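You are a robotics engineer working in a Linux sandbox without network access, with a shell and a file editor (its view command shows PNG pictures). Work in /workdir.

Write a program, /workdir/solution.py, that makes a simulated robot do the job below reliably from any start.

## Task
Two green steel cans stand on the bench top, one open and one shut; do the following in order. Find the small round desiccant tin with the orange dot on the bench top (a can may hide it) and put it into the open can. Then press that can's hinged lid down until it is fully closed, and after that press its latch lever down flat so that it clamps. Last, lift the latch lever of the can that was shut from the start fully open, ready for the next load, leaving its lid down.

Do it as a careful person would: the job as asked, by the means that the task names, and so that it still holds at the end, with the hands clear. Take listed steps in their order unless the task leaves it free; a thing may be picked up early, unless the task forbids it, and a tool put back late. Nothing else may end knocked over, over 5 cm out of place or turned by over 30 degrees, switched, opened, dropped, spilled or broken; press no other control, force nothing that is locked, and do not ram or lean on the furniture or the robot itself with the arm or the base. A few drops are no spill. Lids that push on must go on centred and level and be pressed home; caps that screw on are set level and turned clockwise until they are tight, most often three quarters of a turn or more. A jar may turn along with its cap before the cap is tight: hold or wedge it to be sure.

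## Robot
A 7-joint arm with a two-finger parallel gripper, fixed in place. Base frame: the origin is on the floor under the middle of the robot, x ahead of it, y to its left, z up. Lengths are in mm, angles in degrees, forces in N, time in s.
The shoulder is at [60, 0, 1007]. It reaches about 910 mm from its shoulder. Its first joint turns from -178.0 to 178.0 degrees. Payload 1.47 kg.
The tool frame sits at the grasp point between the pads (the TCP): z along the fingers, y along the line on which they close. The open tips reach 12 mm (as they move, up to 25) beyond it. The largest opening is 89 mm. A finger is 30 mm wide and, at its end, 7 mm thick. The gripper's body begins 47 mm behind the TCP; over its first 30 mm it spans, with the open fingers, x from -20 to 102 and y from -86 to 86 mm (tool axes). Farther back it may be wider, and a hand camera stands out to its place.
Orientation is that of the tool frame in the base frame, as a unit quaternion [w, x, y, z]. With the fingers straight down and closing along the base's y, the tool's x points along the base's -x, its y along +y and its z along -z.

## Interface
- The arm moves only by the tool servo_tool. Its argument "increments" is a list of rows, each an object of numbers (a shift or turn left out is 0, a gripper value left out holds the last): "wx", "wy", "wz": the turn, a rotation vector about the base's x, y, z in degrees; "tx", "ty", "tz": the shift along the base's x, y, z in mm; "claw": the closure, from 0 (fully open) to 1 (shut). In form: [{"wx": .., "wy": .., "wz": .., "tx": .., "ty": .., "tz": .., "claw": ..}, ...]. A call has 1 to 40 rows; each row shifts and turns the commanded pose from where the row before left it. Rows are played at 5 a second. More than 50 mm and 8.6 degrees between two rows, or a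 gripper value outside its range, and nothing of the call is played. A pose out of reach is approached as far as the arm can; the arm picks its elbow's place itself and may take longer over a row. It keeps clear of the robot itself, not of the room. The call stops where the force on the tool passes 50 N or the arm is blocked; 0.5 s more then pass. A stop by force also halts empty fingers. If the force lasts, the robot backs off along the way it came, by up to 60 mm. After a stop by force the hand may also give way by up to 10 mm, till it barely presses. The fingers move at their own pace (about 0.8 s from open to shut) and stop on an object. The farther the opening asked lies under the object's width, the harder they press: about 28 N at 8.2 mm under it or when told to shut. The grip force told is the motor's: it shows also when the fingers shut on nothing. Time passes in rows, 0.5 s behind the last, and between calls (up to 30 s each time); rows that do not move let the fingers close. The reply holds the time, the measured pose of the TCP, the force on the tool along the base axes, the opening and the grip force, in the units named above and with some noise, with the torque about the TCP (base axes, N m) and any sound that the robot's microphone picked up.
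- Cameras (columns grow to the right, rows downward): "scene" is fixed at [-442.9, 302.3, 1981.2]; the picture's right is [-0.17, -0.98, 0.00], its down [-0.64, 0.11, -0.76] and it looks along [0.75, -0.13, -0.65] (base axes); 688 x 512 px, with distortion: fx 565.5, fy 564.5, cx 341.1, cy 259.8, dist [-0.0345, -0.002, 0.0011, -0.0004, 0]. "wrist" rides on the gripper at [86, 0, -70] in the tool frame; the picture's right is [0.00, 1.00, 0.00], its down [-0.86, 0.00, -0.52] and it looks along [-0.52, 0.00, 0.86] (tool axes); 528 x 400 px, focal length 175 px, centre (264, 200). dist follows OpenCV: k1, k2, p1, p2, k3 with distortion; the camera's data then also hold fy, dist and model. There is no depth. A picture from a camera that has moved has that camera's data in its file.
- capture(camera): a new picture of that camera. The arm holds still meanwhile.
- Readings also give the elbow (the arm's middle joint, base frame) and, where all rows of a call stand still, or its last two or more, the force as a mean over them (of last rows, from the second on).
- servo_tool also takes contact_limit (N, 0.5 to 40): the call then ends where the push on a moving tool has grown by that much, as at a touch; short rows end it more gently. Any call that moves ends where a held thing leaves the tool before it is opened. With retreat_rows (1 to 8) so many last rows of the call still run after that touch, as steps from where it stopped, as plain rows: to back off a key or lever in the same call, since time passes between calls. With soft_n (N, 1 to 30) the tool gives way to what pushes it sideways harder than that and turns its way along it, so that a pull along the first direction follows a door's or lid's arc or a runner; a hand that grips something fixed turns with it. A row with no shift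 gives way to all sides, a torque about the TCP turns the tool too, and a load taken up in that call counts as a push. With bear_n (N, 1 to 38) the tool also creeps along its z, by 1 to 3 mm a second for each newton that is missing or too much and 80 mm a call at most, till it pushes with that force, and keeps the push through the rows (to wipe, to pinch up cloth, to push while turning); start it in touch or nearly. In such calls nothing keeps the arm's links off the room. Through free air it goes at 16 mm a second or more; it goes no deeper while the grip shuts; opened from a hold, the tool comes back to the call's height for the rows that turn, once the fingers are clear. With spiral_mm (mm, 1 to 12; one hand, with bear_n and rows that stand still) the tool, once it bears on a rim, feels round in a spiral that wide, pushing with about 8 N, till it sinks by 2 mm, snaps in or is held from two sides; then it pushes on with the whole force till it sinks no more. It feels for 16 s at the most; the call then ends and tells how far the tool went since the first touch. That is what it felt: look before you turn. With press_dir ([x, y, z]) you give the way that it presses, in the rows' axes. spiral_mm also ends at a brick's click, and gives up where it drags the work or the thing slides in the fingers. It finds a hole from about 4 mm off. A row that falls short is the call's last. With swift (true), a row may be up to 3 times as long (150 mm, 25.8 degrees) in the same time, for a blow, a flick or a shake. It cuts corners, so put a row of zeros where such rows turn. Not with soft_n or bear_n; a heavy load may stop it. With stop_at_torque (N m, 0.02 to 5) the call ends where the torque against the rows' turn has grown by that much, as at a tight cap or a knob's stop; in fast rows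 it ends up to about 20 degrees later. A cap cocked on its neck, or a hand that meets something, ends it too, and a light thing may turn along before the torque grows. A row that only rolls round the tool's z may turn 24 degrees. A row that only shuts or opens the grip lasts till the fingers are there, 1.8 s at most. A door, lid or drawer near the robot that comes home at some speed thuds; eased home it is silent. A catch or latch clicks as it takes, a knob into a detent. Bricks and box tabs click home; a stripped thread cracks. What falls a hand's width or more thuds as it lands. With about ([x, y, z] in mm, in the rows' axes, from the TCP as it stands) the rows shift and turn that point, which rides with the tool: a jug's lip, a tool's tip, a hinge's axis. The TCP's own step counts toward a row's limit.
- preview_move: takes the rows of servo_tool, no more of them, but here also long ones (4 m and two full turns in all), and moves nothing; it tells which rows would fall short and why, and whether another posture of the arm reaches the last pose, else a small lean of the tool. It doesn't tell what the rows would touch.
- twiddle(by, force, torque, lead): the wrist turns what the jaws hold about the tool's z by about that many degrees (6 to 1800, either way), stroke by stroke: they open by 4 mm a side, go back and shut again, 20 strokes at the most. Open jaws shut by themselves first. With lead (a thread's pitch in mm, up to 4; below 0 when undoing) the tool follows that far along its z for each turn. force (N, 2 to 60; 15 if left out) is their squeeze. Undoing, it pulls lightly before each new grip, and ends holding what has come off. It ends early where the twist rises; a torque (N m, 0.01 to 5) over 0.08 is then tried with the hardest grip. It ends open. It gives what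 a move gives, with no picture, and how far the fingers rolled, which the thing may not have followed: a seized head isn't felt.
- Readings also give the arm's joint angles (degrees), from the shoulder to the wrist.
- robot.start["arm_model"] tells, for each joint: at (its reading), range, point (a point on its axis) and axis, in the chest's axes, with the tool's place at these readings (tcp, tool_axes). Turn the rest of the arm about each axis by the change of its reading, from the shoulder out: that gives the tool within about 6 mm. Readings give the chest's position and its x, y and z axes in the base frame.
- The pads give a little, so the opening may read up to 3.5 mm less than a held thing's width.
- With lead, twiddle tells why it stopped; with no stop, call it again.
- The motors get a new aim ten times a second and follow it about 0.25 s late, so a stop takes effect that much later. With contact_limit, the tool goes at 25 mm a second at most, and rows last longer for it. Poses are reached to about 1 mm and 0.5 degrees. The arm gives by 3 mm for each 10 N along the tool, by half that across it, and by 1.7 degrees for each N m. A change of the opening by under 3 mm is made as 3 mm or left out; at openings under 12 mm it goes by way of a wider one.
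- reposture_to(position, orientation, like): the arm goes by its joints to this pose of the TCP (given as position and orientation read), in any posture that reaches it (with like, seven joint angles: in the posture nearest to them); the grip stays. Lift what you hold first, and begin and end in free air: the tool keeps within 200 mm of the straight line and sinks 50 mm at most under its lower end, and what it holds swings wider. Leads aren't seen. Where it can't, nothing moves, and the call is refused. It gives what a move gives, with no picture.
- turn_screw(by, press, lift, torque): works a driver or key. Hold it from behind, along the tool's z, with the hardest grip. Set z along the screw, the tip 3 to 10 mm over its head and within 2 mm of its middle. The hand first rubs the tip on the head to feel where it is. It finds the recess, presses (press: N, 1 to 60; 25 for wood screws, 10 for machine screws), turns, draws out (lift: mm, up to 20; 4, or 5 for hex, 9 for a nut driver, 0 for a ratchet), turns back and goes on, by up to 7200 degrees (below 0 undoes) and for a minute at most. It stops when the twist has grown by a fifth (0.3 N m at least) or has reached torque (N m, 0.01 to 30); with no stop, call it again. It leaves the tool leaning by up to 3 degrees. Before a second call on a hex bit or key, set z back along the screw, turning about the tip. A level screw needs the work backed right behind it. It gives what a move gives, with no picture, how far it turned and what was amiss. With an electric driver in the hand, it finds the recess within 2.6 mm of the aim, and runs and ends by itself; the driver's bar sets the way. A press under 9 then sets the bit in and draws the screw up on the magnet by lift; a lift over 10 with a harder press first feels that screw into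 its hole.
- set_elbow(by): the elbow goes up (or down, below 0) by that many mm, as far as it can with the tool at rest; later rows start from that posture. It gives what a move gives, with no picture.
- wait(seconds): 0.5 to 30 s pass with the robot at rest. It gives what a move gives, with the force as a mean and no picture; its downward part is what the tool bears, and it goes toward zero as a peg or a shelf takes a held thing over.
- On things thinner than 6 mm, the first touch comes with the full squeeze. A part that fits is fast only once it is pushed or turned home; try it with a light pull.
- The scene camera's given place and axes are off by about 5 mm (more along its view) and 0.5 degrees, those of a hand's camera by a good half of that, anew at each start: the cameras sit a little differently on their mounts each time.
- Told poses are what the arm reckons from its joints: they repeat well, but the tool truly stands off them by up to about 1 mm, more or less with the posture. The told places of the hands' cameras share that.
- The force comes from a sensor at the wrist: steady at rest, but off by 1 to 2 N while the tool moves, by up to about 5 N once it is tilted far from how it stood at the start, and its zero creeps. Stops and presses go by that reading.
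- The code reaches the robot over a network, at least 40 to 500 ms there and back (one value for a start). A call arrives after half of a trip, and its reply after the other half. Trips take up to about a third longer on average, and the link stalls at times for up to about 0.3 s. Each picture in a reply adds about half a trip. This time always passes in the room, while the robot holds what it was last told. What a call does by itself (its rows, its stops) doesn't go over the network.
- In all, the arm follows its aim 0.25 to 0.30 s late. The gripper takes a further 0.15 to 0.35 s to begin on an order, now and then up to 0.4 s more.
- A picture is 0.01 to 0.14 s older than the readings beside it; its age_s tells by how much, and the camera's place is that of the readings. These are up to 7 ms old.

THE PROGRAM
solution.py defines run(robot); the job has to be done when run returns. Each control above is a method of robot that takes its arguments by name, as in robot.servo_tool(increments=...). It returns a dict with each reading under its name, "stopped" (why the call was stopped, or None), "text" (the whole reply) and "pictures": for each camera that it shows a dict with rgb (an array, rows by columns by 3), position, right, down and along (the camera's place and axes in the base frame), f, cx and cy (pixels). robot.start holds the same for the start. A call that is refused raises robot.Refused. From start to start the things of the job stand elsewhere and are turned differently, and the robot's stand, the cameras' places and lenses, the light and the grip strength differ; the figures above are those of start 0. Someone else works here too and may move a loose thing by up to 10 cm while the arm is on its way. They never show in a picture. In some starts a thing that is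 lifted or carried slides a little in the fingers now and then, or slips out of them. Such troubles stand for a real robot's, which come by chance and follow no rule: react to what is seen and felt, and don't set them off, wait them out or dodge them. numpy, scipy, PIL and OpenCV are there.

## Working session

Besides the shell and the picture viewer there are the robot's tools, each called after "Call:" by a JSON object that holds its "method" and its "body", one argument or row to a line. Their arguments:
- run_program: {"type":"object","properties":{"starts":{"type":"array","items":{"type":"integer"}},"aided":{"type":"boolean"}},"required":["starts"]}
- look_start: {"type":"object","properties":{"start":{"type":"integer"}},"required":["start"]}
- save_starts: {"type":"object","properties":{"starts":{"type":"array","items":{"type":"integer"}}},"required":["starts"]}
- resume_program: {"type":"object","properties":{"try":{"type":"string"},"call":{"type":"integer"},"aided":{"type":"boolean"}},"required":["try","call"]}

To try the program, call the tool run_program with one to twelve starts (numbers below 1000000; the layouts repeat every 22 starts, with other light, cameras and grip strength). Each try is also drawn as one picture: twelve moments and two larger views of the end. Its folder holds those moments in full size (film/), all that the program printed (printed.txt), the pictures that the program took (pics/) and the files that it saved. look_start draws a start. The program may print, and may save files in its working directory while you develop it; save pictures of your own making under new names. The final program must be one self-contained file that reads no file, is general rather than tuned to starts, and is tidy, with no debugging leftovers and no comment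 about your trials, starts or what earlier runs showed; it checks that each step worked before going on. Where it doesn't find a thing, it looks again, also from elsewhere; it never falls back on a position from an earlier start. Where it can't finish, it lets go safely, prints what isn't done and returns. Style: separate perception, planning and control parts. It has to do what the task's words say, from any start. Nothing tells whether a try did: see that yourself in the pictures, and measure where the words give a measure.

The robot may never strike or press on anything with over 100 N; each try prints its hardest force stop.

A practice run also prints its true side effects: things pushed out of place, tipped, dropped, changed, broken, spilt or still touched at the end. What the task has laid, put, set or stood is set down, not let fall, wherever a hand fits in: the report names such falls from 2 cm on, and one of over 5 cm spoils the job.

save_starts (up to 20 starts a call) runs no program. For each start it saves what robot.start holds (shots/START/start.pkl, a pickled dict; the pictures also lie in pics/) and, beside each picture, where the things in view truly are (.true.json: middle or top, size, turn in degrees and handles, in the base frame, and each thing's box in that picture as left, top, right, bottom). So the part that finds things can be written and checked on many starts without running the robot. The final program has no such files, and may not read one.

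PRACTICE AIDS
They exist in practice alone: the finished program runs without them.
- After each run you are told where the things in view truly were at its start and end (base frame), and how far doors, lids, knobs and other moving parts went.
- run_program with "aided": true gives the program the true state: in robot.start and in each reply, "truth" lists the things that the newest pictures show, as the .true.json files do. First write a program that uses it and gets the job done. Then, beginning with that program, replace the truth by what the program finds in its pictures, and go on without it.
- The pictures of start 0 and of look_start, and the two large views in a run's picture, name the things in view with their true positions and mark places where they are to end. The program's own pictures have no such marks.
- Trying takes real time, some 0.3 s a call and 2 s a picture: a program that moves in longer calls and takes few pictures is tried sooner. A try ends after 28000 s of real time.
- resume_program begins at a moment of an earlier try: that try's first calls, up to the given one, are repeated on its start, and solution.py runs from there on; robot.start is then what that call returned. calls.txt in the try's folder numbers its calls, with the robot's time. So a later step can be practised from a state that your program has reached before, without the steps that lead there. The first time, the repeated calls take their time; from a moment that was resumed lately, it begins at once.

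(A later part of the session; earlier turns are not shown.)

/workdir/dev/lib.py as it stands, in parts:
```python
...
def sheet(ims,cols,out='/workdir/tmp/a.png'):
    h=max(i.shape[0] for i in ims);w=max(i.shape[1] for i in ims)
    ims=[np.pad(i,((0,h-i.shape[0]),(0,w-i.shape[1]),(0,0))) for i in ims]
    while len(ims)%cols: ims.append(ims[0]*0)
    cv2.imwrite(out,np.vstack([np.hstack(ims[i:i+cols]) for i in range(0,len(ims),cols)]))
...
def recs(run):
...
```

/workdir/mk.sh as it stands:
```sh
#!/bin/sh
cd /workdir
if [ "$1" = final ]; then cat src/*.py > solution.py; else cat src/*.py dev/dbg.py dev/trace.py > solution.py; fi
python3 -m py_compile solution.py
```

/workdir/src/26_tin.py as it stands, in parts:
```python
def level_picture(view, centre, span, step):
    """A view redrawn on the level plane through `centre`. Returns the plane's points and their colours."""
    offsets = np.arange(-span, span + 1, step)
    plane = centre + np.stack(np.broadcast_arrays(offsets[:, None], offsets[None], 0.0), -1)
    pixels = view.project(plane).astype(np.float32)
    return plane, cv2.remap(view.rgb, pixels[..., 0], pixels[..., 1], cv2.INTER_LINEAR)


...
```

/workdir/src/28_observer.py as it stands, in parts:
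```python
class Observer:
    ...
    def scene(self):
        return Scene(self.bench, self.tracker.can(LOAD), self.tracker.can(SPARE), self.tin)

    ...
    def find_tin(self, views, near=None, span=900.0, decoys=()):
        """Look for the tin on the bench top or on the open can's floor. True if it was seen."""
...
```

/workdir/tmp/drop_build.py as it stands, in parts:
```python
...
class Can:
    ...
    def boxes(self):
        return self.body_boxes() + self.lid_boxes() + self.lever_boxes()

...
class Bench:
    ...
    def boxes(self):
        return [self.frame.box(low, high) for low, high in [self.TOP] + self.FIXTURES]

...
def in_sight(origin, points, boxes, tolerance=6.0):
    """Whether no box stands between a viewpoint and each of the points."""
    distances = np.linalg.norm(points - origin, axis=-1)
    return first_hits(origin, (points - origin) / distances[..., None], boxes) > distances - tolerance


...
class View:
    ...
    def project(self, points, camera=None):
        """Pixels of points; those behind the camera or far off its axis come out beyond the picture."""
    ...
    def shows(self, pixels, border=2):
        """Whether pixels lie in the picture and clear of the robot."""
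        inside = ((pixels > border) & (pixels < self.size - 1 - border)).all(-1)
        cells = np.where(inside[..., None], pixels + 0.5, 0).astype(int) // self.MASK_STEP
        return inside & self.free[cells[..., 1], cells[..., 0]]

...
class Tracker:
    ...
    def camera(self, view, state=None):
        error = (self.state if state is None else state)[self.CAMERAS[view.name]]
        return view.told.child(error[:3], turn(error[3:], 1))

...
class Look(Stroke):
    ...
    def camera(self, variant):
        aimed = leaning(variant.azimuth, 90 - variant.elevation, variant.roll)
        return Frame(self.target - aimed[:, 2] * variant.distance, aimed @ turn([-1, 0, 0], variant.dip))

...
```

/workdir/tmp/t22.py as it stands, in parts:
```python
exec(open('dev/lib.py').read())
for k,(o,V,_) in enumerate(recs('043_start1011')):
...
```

Call:
{"method": "run_program", "body": {
  "starts": [1011,1002,1006,1009,1018]
}}

```text
start 1011: the program ran to its end; ended at 636 s after 389 calls; force stops 0; side effects: none; picture: runs/046_start1011/film.png
truly, at the start (base frame, mm): orange-dot desiccant tin middle [587.0, -18.0, 887.0], turned -7.0 degrees; waiting unmarked steel can top [438.0, 214.0, 883.0], turned 55.0 degrees; can lid middle [595.0, 105.0, 1209.0], turned to 103.0 degrees (shut 0.0, open 103.0); can latch middle [621.0, 87.0, 1401.0], turned to 70.0 degrees (shut 0.0, open 70.0); can latch middle [255.0, 467.0, 1022.0], turned to -0.0 degrees (shut 0.0, open 70.0); waiting unmarked steel can middle [435.0, 216.0, 971.0], turned 55.0 degrees
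truly, at the end (base frame, mm): orange-dot desiccant tin middle [611.0, 312.0, 906.0], turned -45.0 degrees; waiting unmarked steel can top [438.0, 214.0, 883.0], turned 55.0 degrees; can lid middle [595.0, 105.0, 1209.0], turned to 103.0 degrees (shut 0.0, open 103.0); can latch middle [621.0, 87.0, 1401.0], turned to 70.0 degrees (shut 0.0, open 70.0); can latch middle [255.0, 467.0, 1022.0], turned to -0.0 degrees (shut 0.0, open 70.0); can lid middle [366.0, 579.0, 1066.0], turned to -0.0 degrees (shut 0.0, open 103.0); lot 2210 steel can middle [365.0, 577.0, 971.0], turned 135.0 degrees; bench scale middle [216.0, 965.0, 1060.0], turned -45.0 degrees
truly, parts that move: can lid turns from 0 (shut) to 103 (open) degrees: 103 at the start, 103 to 103 on the way, 103 at the end; can latch turns from 0 (shut) to 70 (open) degrees: 70 at the start, 70 to 70 on the way, 70 at the end; can latch turns from 0 (shut) to 70 (open) degrees: -0 at the start, -0 to -0 on the way, -0 at the end; can lid turns from 0 (shut) to 103 (open) degrees: 103 at the start, 103 to 103 on the way, 103 at the end; can lid turns from 0 (shut) to 103 (open) degrees: -0 at the start, -0 to -0 on the way, -0 at the end; bench scale tare button slides from 0 (shut) to 2 (open) mm: -0 at the start, -0 to -0 on the way, -0 at the end; right bench drawer slides from 0 (shut) to 360 (open) mm: 0 at the start, 0 to 0 on the way, 0 at the end; can latch turns from 0 (shut) to 70 (open) degrees: 70 at the start, 70 to 70 on the way, 70 at the end
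DROP 324 -361 [627. 328. 925.]
While tin: dropped on purpose
While tin: the tin was not found
While tin: the tin is not where it was seen
While tin: the tin is not where it was seen
While tin: the tin was not found
While tin: the tin was not found
While tin: the tin was not found
While tin: the tin was not found
tin loaded False
refused 1

start 1002: the program ran to its end; ended at 129 s after 64 calls; force stops 0; side effects: none; picture: runs/046_start1002/film.png
truly, at the start (base frame, mm): orange-dot desiccant tin middle [842.0, 32.0, 887.0], turned 40.0 degrees; waiting unmarked steel can top [446.0, 189.0, 883.0], turned 58.0 degrees; can lid middle [608.0, 88.0, 1209.0], turned to 103.0 degrees (shut 0.0, open 103.0); can latch middle [635.0, 71.0, 1401.0], turned to 70.0 degrees (shut 0.0, open 70.0); can latch middle [255.0, 467.0, 1022.0], turned to -0.0 degrees (shut 0.0, open 70.0); waiting unmarked steel can middle [442.0, 191.0, 971.0], turned 58.0 degrees
truly, at the end (base frame, mm): orange-dot desiccant tin middle [655.0, 319.0, 917.0], turned -151.0 degrees; waiting unmarked steel can top [446.0, 189.0, 883.0], turned 58.0 degrees; can lid middle [608.0, 88.0, 1209.0], turned to 103.0 degrees (shut 0.0, open 103.0); can latch middle [635.0, 71.0, 1401.0], turned to 70.0 degrees (shut 0.0, open 70.0); can latch middle [255.0, 467.0, 1022.0], turned to -0.0 degrees (shut 0.0, open 70.0); brass cartridge middle [628.0, 352.0, 897.0], turned 47.0 degrees; brass cartridge middle [660.0, 383.0, 897.0], turned 48.0 degrees; brass cartridge middle [644.0, 369.0, 897.0], turned 46.0 degrees; brass cartridge middle [675.0, 398.0, 897.0], turned 46.0 degrees; brass cartridge middle [693.0, 414.0, 897.0], turned 46.0 degrees; full wooden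 tray middle [707.0, 429.0, 897.0], turned -46.0 degrees; brass cartridge middle [707.0, 429.0, 897.0], turned 46.0 degrees; brass cartridge middle [724.0, 444.0, 897.0], turned 46.0 degrees; metal frame middle [707.0, 424.0, 1045.0], turned -45.0 degrees; brass cartridge middle [738.0, 458.0, 897.0], turned 45.0 degrees; brass cartridge middle [755.0, 474.0, 897.0], turned 46.0 degrees
truly, parts that move: can lid turns from 0 (shut) to 103 (open) degrees: 103 at the start, 103 to 103 on the way, 103 at the end; can latch turns from 0 (shut) to 70 (open) degrees: 70 at the start, 70 to 70 on the way, 70 at the end; can latch turns from 0 (shut) to 70 (open) degrees: -0 at the start, -0 to -0 on the way, -0 at the end; can lid turns from 0 (shut) to 103 (open) degrees: 103 at the start, 103 to 103 on the way, 103 at the end; can lid turns from 0 (shut) to 103 (open) degrees: -0 at the start, -0 to -0 on the way, -0 at the end; bench scale tare button slides from 0 (shut) to 2 (open) mm: -0 at the start, -0 to -0 on the way, -0 at the end; reset button slides from 0 (shut) to 4 (open) mm: -0 at the start, -0 to -0 on the way, -0 at the end; can latch turns from 0 (shut) to 70 (open) degrees: 70 at the start, 70 to 70 on the way, 70 at the end
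DROP 324 -386 [643. 311. 925.]
While tin: dropped on purpose
While tin: the fingers missed the tin
While tin: no way was found for the arm
While tin: no way was found for the arm
While tin: no way was found for the arm
While tin: no way was found for the arm
While tin: no way was found for the arm
While tin: no way was found for the arm
tin loaded False
refused 0

start 1006: the program ran to its end; ended at 117 s after 62 calls; force stops 0; side effects: none; picture: runs/046_start1006/film.png
truly, at the start (base frame, mm): orange-dot desiccant tin middle [704.0, -74.0, 887.0], turned 116.0 degrees; waiting unmarked steel can top [580.0, 115.0, 883.0], turned 6.0 degrees; can lid middle [600.0, -75.0, 1209.0], turned to 103.0 degrees (shut 0.0, open 103.0); can latch middle [604.0, -106.0, 1401.0], turned to 70.0 degrees (shut 0.0, open 70.0); can latch middle [255.0, 467.0, 1022.0], turned to -0.0 degrees (shut 0.0, open 70.0); waiting unmarked steel can middle [579.0, 119.0, 971.0], turned 6.0 degrees
truly, at the end (base frame, mm): orange-dot desiccant tin middle [581.0, 87.0, 891.0], turned 167.0 degrees; waiting unmarked steel can top [580.0, 115.0, 883.0], turned 6.0 degrees; can lid middle [600.0, -75.0, 1209.0], turned to 103.0 degrees (shut 0.0, open 103.0); can latch middle [604.0, -106.0, 1401.0], turned to 70.0 degrees (shut 0.0, open 70.0); can latch middle [255.0, 467.0, 1022.0], turned to -0.0 degrees (shut 0.0, open 70.0); waiting unmarked steel can middle [579.0, 119.0, 971.0], turned 6.0 degrees; metal frame middle [707.0, 424.0, 1045.0], turned -45.0 degrees; brass cartridge middle [834.0, 178.0, 893.0], turned 48.0 degrees; brass cartridge middle [646.0, 363.0, 897.0], turned 48.0 degrees; brass cartridge middle [661.0, 378.0, 897.0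], turned 48.0 degrees; brass cartridge middle [819.0, 162.0, 893.0], turned 49.0 degrees; brass cartridge middle [864.0, 209.0, 893.0], turned 49.0 degrees; brass cartridge middle [849.0, 193.0, 893.0], turned 49.0 degrees; brass cartridge middle [677.0, 394.0, 897.0], turned 48.0 degrees; brass cartridge middle [692.0, 409.0, 897.0], turned 48.0 degrees; right bench drawer middle [600.0, 105.0, 752.0], slid to 0.0 (shut 0.0, open 360.0)
truly, parts that move: can lid turns from 0 (shut) to 103 (open) degrees: 103 at the start, 103 to 103 on the way, 103 at the end; can latch turns from 0 (shut) to 70 (open) degrees: 70 at the start, 70 to 70 on the way, 70 at the end; can latch turns from 0 (shut) to 70 (open) degrees: -0 at the start, -0 to -0 on the way, -0 at the end; can lid turns from 0 (shut) to 103 (open) degrees: 103 at the start, 103 to 103 on the way, 103 at the end; can lid turns from 0 (shut) to 103 (open) degrees: -0 at the start, -0 to -0 on the way, -0 at the end; bench scale tare button slides from 0 (shut) to 2 (open) mm: -0 at the start, -0 to -0 on the way, -0 at the end; right bench drawer slides from 0 (shut) to 360 (open) mm: 0 at the start, 0 to 0 on the way, 0 at the end
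DROP 324 -572 [773. 179. 925.]
While tin: dropped on purpose
tin loaded True
refused 0

start 1009: the program ran to its end; ended at 96 s after 42 calls; force stops 0; side effects: none; picture: runs/046_start1009/film.png
truly, at the start (base frame, mm): orange-dot desiccant tin middle [832.0, -124.0, 887.0], turned -57.0 degrees; can lid middle [570.0, 40.0, 1209.0], turned to 103.0 degrees (shut 0.0, open 103.0); can latch middle [575.0, 9.0, 1401.0], turned to 70.0 degrees (shut 0.0, open 70.0); can latch middle [290.0, 502.0, 1022.0], turned to -0.0 degrees (shut 0.0, open 70.0); waiting unmarked steel can middle [533.0, 231.0, 971.0], turned 11.0 degrees
truly, at the end (base frame, mm): orange-dot desiccant tin middle [522.0, 270.0, 891.0], turned 27.0 degrees; waiting unmarked steel can top [534.0, 227.0, 883.0], turned 11.0 degrees; can lid middle [570.0, 40.0, 1209.0], turned to 103.0 degrees (shut 0.0, open 103.0); can latch middle [575.0, 9.0, 1401.0], turned to 70.0 degrees (shut 0.0, open 70.0); can latch middle [290.0, 502.0, 1022.0], turned to -0.0 degrees (shut 0.0, open 70.0); waiting unmarked steel can middle [533.0, 231.0, 971.0], turned 11.0 degrees; metal frame middle [742.0, 460.0, 1045.0], turned -45.0 degrees; brass cartridge middle [666.0, 383.0, 897.0], turned 48.0 degrees; brass cartridge middle [681.0, 399.0, 897.0], turned 48.0 degrees; brass cartridge middle [697.0, 414.0, 897.0], turned 48.0 degrees; brass cartridge middle [712.0, 429.0, 897.0], turned 48.0 degrees; brass cartridge middle [727.0, 444.0, 897.0], turned 48.0 degrees; brass cartridge middle [742.0, 460.0, 897.0], turned 48.0 degrees; brass cartridge middle [865.0, 215.0, 893.0], turned 48.0 degrees; full wooden tray middle [742.0, 460.0, 897.0], turned -45.0 degrees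; right bench drawer middle [636.0, 141.0, 752.0], slid to 0.0 (shut 0.0, open 360.0)
truly, parts that move: can lid turns from 0 (shut) to 103 (open) degrees: 103 at the start, 103 to 103 on the way, 103 at the end; can latch turns from 0 (shut) to 70 (open) degrees: 70 at the start, 70 to 70 on the way, 70 at the end; can latch turns from 0 (shut) to 70 (open) degrees: -0 at the start, -0 to -0 on the way, -0 at the end; can lid turns from 0 (shut) to 103 (open) degrees: 103 at the start, 103 to 103 on the way, 103 at the end; can lid turns from 0 (shut) to 103 (open) degrees: -0 at the start, -0 to -0 on the way, -0 at the end; right bench drawer slides from 0 (shut) to 360 (open) mm: 0 at the start, 0 to 0 on the way, 0 at the end
no drop
tin loaded True
refused 0

start 1018: the program ran to its end; ended at 91 s after 48 calls; force stops 0; side effects: none; picture: runs/046_start1018/film.png
truly, at the start (base frame, mm): orange-dot desiccant tin middle [682.0, 153.0, 887.0], turned 87.0 degrees; waiting unmarked steel can top [470.0, 60.0, 883.0], turned 46.0 degrees; can lid middle [608.0, -72.0, 1209.0], turned to 103.0 degrees (shut 0.0, open 103.0); can latch middle [631.0, -93.0, 1401.0], turned to 70.0 degrees (shut 0.0, open 70.0); can latch middle [255.0, 396.0, 1022.0], turned to -0.0 degrees (shut 0.0, open 70.0); waiting unmarked steel can middle [467.0, 63.0, 971.0], turned 46.0 degrees; metal frame middle [707.0, 354.0, 1045.0], turned -45.0 degrees; brass cartridge middle [631.0, 277.0, 897.0], turned 48.0 degrees
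truly, at the end (base frame, mm): orange-dot desiccant tin middle [507.0, 29.0, 891.0], turned 74.0 degrees; waiting unmarked steel can top [470.0, 60.0, 883.0], turned 46.0 degrees; can lid middle [608.0, -72.0, 1209.0], turned to 103.0 degrees (shut 0.0, open 103.0); can latch middle [631.0, -93.0, 1401.0], turned to 70.0 degrees (shut 0.0, open 70.0); can latch middle [255.0, 396.0, 1022.0], turned to -0.0 degrees (shut 0.0, open 70.0); waiting unmarked steel can middle [467.0, 63.0, 971.0], turned 46.0 degrees; brass cartridge middle [631.0, 277.0, 897.0], turned 48.0 degrees; metal frame middle [707.0, 354.0, 1045.0], turned -45.0 degrees; right bench drawer middle [600.0, 35.0, 752.0], slid to 0.0 (shut 0.0, open 360.0); brass cartridge middle [646.0, 292.0, 897.0], turned 48.0 degrees; brass cartridge middle [817.0, 89.0, 893.0], turned 49.0 degrees; brass cartridge middle [832.0, 105.0, 893.0], turned 49.0 degrees; brass cartridge middle [661.0, 308.0, 897.0], turned 48.0 degrees; brass cartridge middle [847.0, 120.0, 893.0], turned 49.0 degrees; brass cartridge middle [677.0, 323.0, 897.0], turned 48.0 degrees; brass cartridge middle [862.0, 136.0, 893.0], turned 49.0 degrees
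truly, parts that move: can lid turns from 0 (shut) to 103 (open) degrees: 103 at the start, 103 to 103 on the way, 103 at the end; can latch turns from 0 (shut) to 70 (open) degrees: 70 at the start, 70 to 70 on the way, 70 at the end; can latch turns from 0 (shut) to 70 (open) degrees: -0 at the start, -0 to -0 on the way, -0 at the end; can lid turns from 0 (shut) to 103 (open) degrees: 103 at the start, 103 to 103 on the way, 103 at the end; can lid turns from 0 (shut) to 103 (open) degrees: -0 at the start, -0 to -0 on the way, -0 at the end; can latch turns from 0 (shut) to 70 (open) degrees: 70 at the start, 70 to 70 on the way, 70 at the end; right bench drawer slides from 0 (shut) to 360 (open) mm: 0 at the start, 0 to 0 on the way, 0 at the end
DROP 330 -559 [769. 119. 925.]
While tin: dropped on purpose
tin loaded True
refused 0
```

```bash
cd /workdir && grep "find_tin\|While\|DROP\|PickTin\|plans 0" runs/046_start1011/trace.txt | cut -c1-150 | uniq -c | sed -n 5,28p; echo;  sed -n '/DROP/,$p' runs/046_start1002/trace.txt | grep -v follow | cut -c1-170 | head -24; cat > tmp/t23.py <<'E'
exec(open('dev/lib.py').read())
ims=[]
for run,c,lo in(('046_start1011',np.array([611,312,912.]),4),('046_start1002',np.array([650,315,920.]),3)):
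  n=0
  for k,(o,V,_) in enumerate(recs(run)):
    v=V[0]
    if k>=lo and v.shows(v.project(c[None]))[0] and in_sight(v.camera.origin,c[None]+[0,0,10],o.scene.boxes())[0] and n<(10 if lo==4 else 5):
        n+=1;plane,col=level_picture(v,c,70,1.0)
        p=cv2.resize((np.clip(col*200,0,255)).astype(np.uint8)[:,:,::-1],(300,300),interpolation=cv2.INTER_CUBIC)
        o.tin_may_have_fallen=True
        cv2.putText(p,v.id+' '+str(o.find_tin([v]))+' %d'%np.linalg.norm(v.camera.origin-c),(5,20),0,.6,(0,0,255),2);ims.append(p)
sheet(ims,5)
E
python3 tmp/t23.py
```

```text
      1   plans 0 0.1s None
      1   plans 147 0.2s PickTin headi=54 lean=-38 room 18.4 score 51 [145, -47, -125, 79, -10, 44, 132]
      1   plans 133 0.2s PickTin headi=52 lean=-38 room 29.0 score 31 [149, -59, -117, 63, -27, 52, 140]
      1   plans 164 0.2s PickTin headi=53 lean=-38 room 35.0 score 49 [146, -58, -118, 65, -25, 52, 137]
      1   plans 0 0.2s None
      1   plans 148 0.2s PickTin headi=-131 lean=37 room 18.2 score 24 [140, -65, -100, 76, -50, 51, -21]
      2   plans 0 0.1s None
      1   plans 0 0.2s None
      1   plans 92 0.3s PickTin headi=6 lean=-15 room 14.2 score 31 [41, 22, -10, 88, -3, 56, -153]
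      1 DROP 324 -361 [627. 328. 925.]
      1 While tin: dropped on purpose
     10   find_tin False [587.5 -18.5 894. ]
      1 While tin: the tin was not found
      3   find_tin False [587.5 -18.5 894. ]
      1   find_tin True [575.5 422.2 917.8]
      1   plans 489 1.8s PickTin headi=-7 lean=-30 room 8.9 score 31 [33, 22, 19, 94, -40, 55, -102]
      1   find_tin False [575.5 422.2 917.8]
      1 While tin: the tin is not where it was seen
      7   find_tin False [575.5 422.2 917.8]
      1   find_tin True [589.6 324.3 894. ]
      1   plans 145 1.5s PickTin headi=19 lean=1 room 4.8 score 30 [6, 38, 39, 70, -23, 81, -156]
      1   find_tin False [589.6 324.3 894. ]
      1 While tin: the tin is not where it was seen
     10   find_tin False [589.6 324.3 894. ]

DROP 324 -386 [643. 311. 925.]
While tin: dropped on purpose
#41 servo t82 [624.8 307.2 997. ] F [-0.1  0.1  0. ] op 72.4 0.1 q [-98, -56, 94, 83, 60, 77, 167]   []
  find_tin True [661.  319.4 918.7]
  plans 8 1.8s PickTin headi=29 lean=-20 room 4.0 score -5 [-98, -51, 99, 89, 61, 66, 146]
#44 repos t88 [638.2 306.8 988.6] F [-0.3  0.1 -0.1] op 72.4 0.0 q [-98, -51, 99, 89, 62, 67, 146]  dq 1  []
  find_tin True [659.  320.2 920.8]
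  adjust PickTin headi=27 lean=-21 room 5.5 score 0 [-97, -51, 98, 90, 62, 66, 149]
#47 servo t91 [635.3 308.6 991.3] F [-0.1  0.3  0.4] op 72.4 0.1 q [-96, -51, 98, 90, 62, 66, 149]   []
#48 servo t95 [658.4 318.7 927.4] F [ 0.2 -0.2  1. ] op 72.4 0.5 q [-102, -57, 104, 88, 67, 62, 147]  ['stopped in row 6: the force on the tool changed by as much a'] []
#49 servo t96 [657.4 318.2 927.7] F [ 1.2 -1.5 -0.7] op 72.4 0.6 q [-102, -57, 104, 88, 67, 62, 147]   []
#50 servo t102 [657.8 316.6 932.1] F [ 0.  -4.7  3.4] op 57.2 28.3 q [-102, -57, 104, 88, 67, 62, 147]   []
#51 servo t104 [657.6 316.4 932.3] F [0.  0.1 0.1] op 71.5 0.0 q [-102, -56, 104, 88, 67, 62, 147]   []
While tin: the fingers missed the tin
#52 servo t106 [634.  308.6 990.5] F [-0.1  0.3  0.3] op 71.5 0.0 q [-96, -52, 97, 90, 62, 66, 148]   []
  find_tin True [662.6 322.1 919.8]
  plans 0 1.7s None
While tin: no way was found for the arm
  find_tin True [662.5 322.2 919.9]
  plans 0 1.7s None
While tin: no way was found for the arm
  find_tin True [662.6 322.2 919.8]
  plans 0 1.7s None
While tin: no way was found for the arm
```

View /workdir/tmp/a.png

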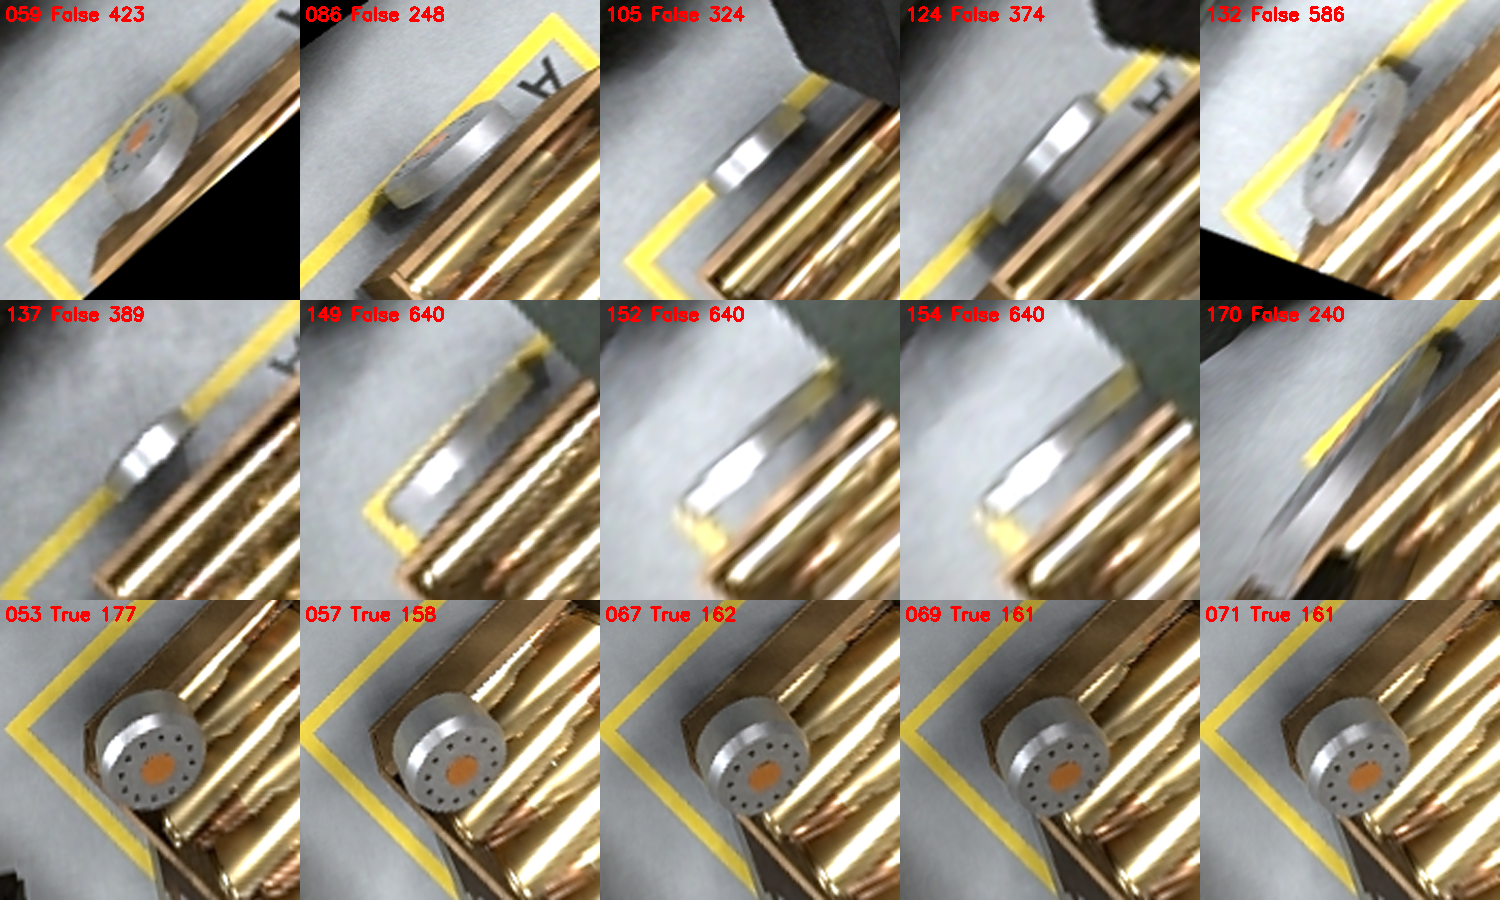

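```bash
cd /workdir && ./mk.sh final && cp solution.py tmp/final_v2.py && md5sum solution.py && awk 'length>120{print FILENAME": "FNR}' solution.py; python3 -m pyflakes solution.py 2>&1 | head; diff tmp/final_v1.py solution.py
```

```text
8037f44be598e778b647a9d7384db8f9  solution.py
python3.13: No module named pyflakes
102c102
< TIN_RADIUS, TIN_HEIGHT = 26.0, 14.0
---
> TIN_RADIUS, TIN_HEIGHT, TRAY_HEIGHT = 26.0, 14.0, 28.0
196c196
<     TRAYS = [((332, y - 78, 0), (588, y + 78, 28)) for y in (-345, -605, -805)]
---
>     TRAYS = [((332, y - 78, 0), (588, y + 78, TRAY_HEIGHT)) for y in (-345, -605, -805)]
222a223,229
>     def tray_gaps(self, points):
>         """How far points lie sideways from the nearest tray; below zero over one."""
>         local = self.frame.local(points)[..., None, :2]
>         low, high = np.swapaxes(self.TRAYS, 0, 1)[..., :2]
>         beyond = np.maximum(low - local, local - high)
>         return (np.linalg.norm(np.maximum(beyond, 0), axis=-1) + np.minimum(beyond.max(-1), 0)).min(-1)
> 
770c777
< def find_dots(view, centre, span):
---
> def find_dots(view, centre, span, ring_radius=21.0):
779c786
<         here, ring = tuple(peak), (peak + ring_offsets(21 / step, 12))[:, ::-1]
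---
>         here, ring = tuple(peak), (peak + ring_offsets(ring_radius / step, 12))[:, ::-1]
792a800,804
> def find_tilted_dots(view, centre, span):
>     """The same for a tin that a tray props up: it lies higher, and shows less grey round its dot."""
>     return find_dots(view, centre + UP * 0.8 * TRAY_HEIGHT, span, 14.0)
> 
> 
827c839
<         self.tin_may_be_upturned = False
---
>         self.tin_may_have_fallen = False
933,935c945,948
<             return [(strength, np.linalg.norm(place - view.camera.origin), place)
<                     for view in cameras for strength, place in detect(view, centre, span)
<                     if self.bench.holds(place, -100) and in_sight(view.camera.origin, place[None], screens)[0]
---
>             found = [(strength, view.camera.origin, self._resting_place(place, view.camera.origin))
>                      for view in cameras for strength, place in detect(view, centre, span)]
>             return [(strength, np.linalg.norm(place - origin), place) for strength, origin, place in found
>                     if self.bench.holds(place, -100) and in_sight(origin, place[None], screens)[0]
939,940c952,954
<         if not sightings and self.tin_may_be_upturned:
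<             sightings = seen_by(find_discs, [view for view in views if view.name == "wrist"])
---
>         if not sightings and self.tin_may_have_fallen:
>             close = [view for view in views if view.name == "wrist"]
>             sightings = seen_by(find_tilted_dots, close) or seen_by(find_discs, close)
946a961,969
>     def _resting_place(self, place, viewpoint):
>         """Where the tin's top is on a line of sight. A fallen tin that overlaps a tray leans or lies on it."""
>         slant = (viewpoint - place) / (viewpoint[2] - place[2])
>         flat = place + slant * (BENCH_TOP + TIN_HEIGHT - place[2])
>         gap = self.bench.tray_gaps(flat)
>         if not self.tin_may_have_fallen or gap > TIN_RADIUS - 4:
>             return flat
>         return flat + slant * TRAY_HEIGHT * np.interp(gap, [-TIN_RADIUS, TIN_RADIUS], [1, 0.45])
> 
958c981
<         least_detail = 0.36 if self.tin_may_be_upturned else 0.17  # pixels to the mm
---
>         least_detail = 0.36 if self.tin_may_have_fallen else 0.17  # pixels to the mm
1016a1040
>     HAND_SWING = 2.0  # how far the hand's outer parts move for each degree that the tool turns
1219,1222c1243,1253
<     def legs(self, start, goal):
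<         """Split a joint move into legs on which the tool stays near a straight line and the elbow sinks little."""
<         track, _ = self.model.tool_poses(np.linspace(start, goal, 9))
<         bulge = np.linalg.norm(track - np.linspace(track[0], track[-1], 9), axis=1).max()
---
>     def legs(self, start, goal, obstacles, opening):
>         """Split a joint move into legs on which the tool and the elbow sink little.
> 
>         The robot may cut across the bow of a leg, so the bow has to be flat where there is little room.
>         """
>         postures = np.linspace(start, goal, 9)
>         track, axes = self.model.tool_poses(postures)
>         halfway = turn(turn_between(axes[0], axes[-1]), 0.5) @ axes[0]
>         bow = np.linalg.norm(track - np.linspace(track[0], track[-1], 9), axis=1).max()
>         bow += self.HAND_SWING * np.linalg.norm(turn_between(halfway, axes[4]))
>         flat = bow < np.clip(0.6 * self.clearances(postures, obstacles, opening)[:, 0].min(), 6, 90)
1225c1256
<         if bulge < 90 and max(sag, drop) < 25 and np.abs(goal - start)[:6].max() < 100:
---
>         if flat and max(sag, drop) < 25 and np.abs(goal - start)[:6].max() < 100:
1227,1228c1258
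<         middle = (start + goal) / 2
<         return self.legs(start, middle) + self.legs(middle, goal)
---
>         return self.legs(start, postures[4], obstacles, opening) + self.legs(postures[4], goal, obstacles, opening)
1308c1338
<     """Come down on the tin and take it by its sides."""
---
>     """Come down on the tin and take it by its sides. Where a tray props it up, the pads may land on that tray."""
1313,1315c1343,1347
<         self.tin = scene.tin
<         top, *fixtures = scene.bench.boxes()
<         self.obstacles = Obstacles(fixtures + scene.load_can.boxes() + scene.spare_can.boxes(), [top])
---
>         self.tin, self.bench = scene.tin, scene.bench
>         self.propped = self.tin[2] > BENCH_TOP + TIN_HEIGHT + 1
>         self.ground = max(BENCH_TOP, self.tin[2] - TIN_HEIGHT - 10)
>         boxes, touched = scene.boxes(), 1 + len(Bench.TRAYS) * self.propped
>         self.obstacles = Obstacles(boxes[touched:], boxes[:touched])
1318c1350,1353
<         return 0.7 * abs(variant.lean)
---
>         if not self.propped:
>             return 0.7 * abs(variant.lean)
>         pads = Frame(self.tin, leaning(variant.heading, 0)).point([(0, side * self.OPENING / 2, 0) for side in (1, -1)])
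>         return 0.7 * abs(variant.lean) - np.clip(self.bench.tray_gaps(pads).min(), -20, 20)
1323c1358
<         tips = np.r_[self.tin[:2] - downhill[:2], BENCH_TOP + self.TIP_HEIGHT + tip_extent(axes, UP)]
---
>         tips = np.r_[self.tin[:2] - downhill[:2], self.ground + self.TIP_HEIGHT + tip_extent(axes, UP)]
1693c1728,1729
<             legs = [leg for a, b in zip([self.posture] + route, route) for leg in self.planner.legs(a, b)]
---
>             legs = [leg for a, b in zip([self.posture] + route, route)
>                     for leg in self.planner.legs(a, b, obstacles, self.opening)]
1897c1933
<         centre = self.arm.pose.origin if self.observer.tin_may_be_upturned else self.scene.load_can.frame.origin
---
>         centre = self.arm.pose.origin if self.observer.tin_may_have_fallen else self.scene.load_can.frame.origin
1920c1956,1959
<         self.follow(plan.poses["descend"], "the fingers met something over the tin", contact_limit=4)
---
>         if not self.arm.move(plan.poses["descend"], contact_limit=4):
>             if not plan.stroke.propped or self.arm.pose.origin[2] > plan.poses["descend"][-1].origin[2] + 20:
>                 raise Failure("the fingers met something over the tin")
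>             self.arm.move([self.arm.aim.shifted(UP * 1.5)])
1925c1964
<         self.pick, self.observer.tin_may_be_upturned = plan, True
---
>         self.pick, self.observer.tin_may_have_fallen = plan, True
```

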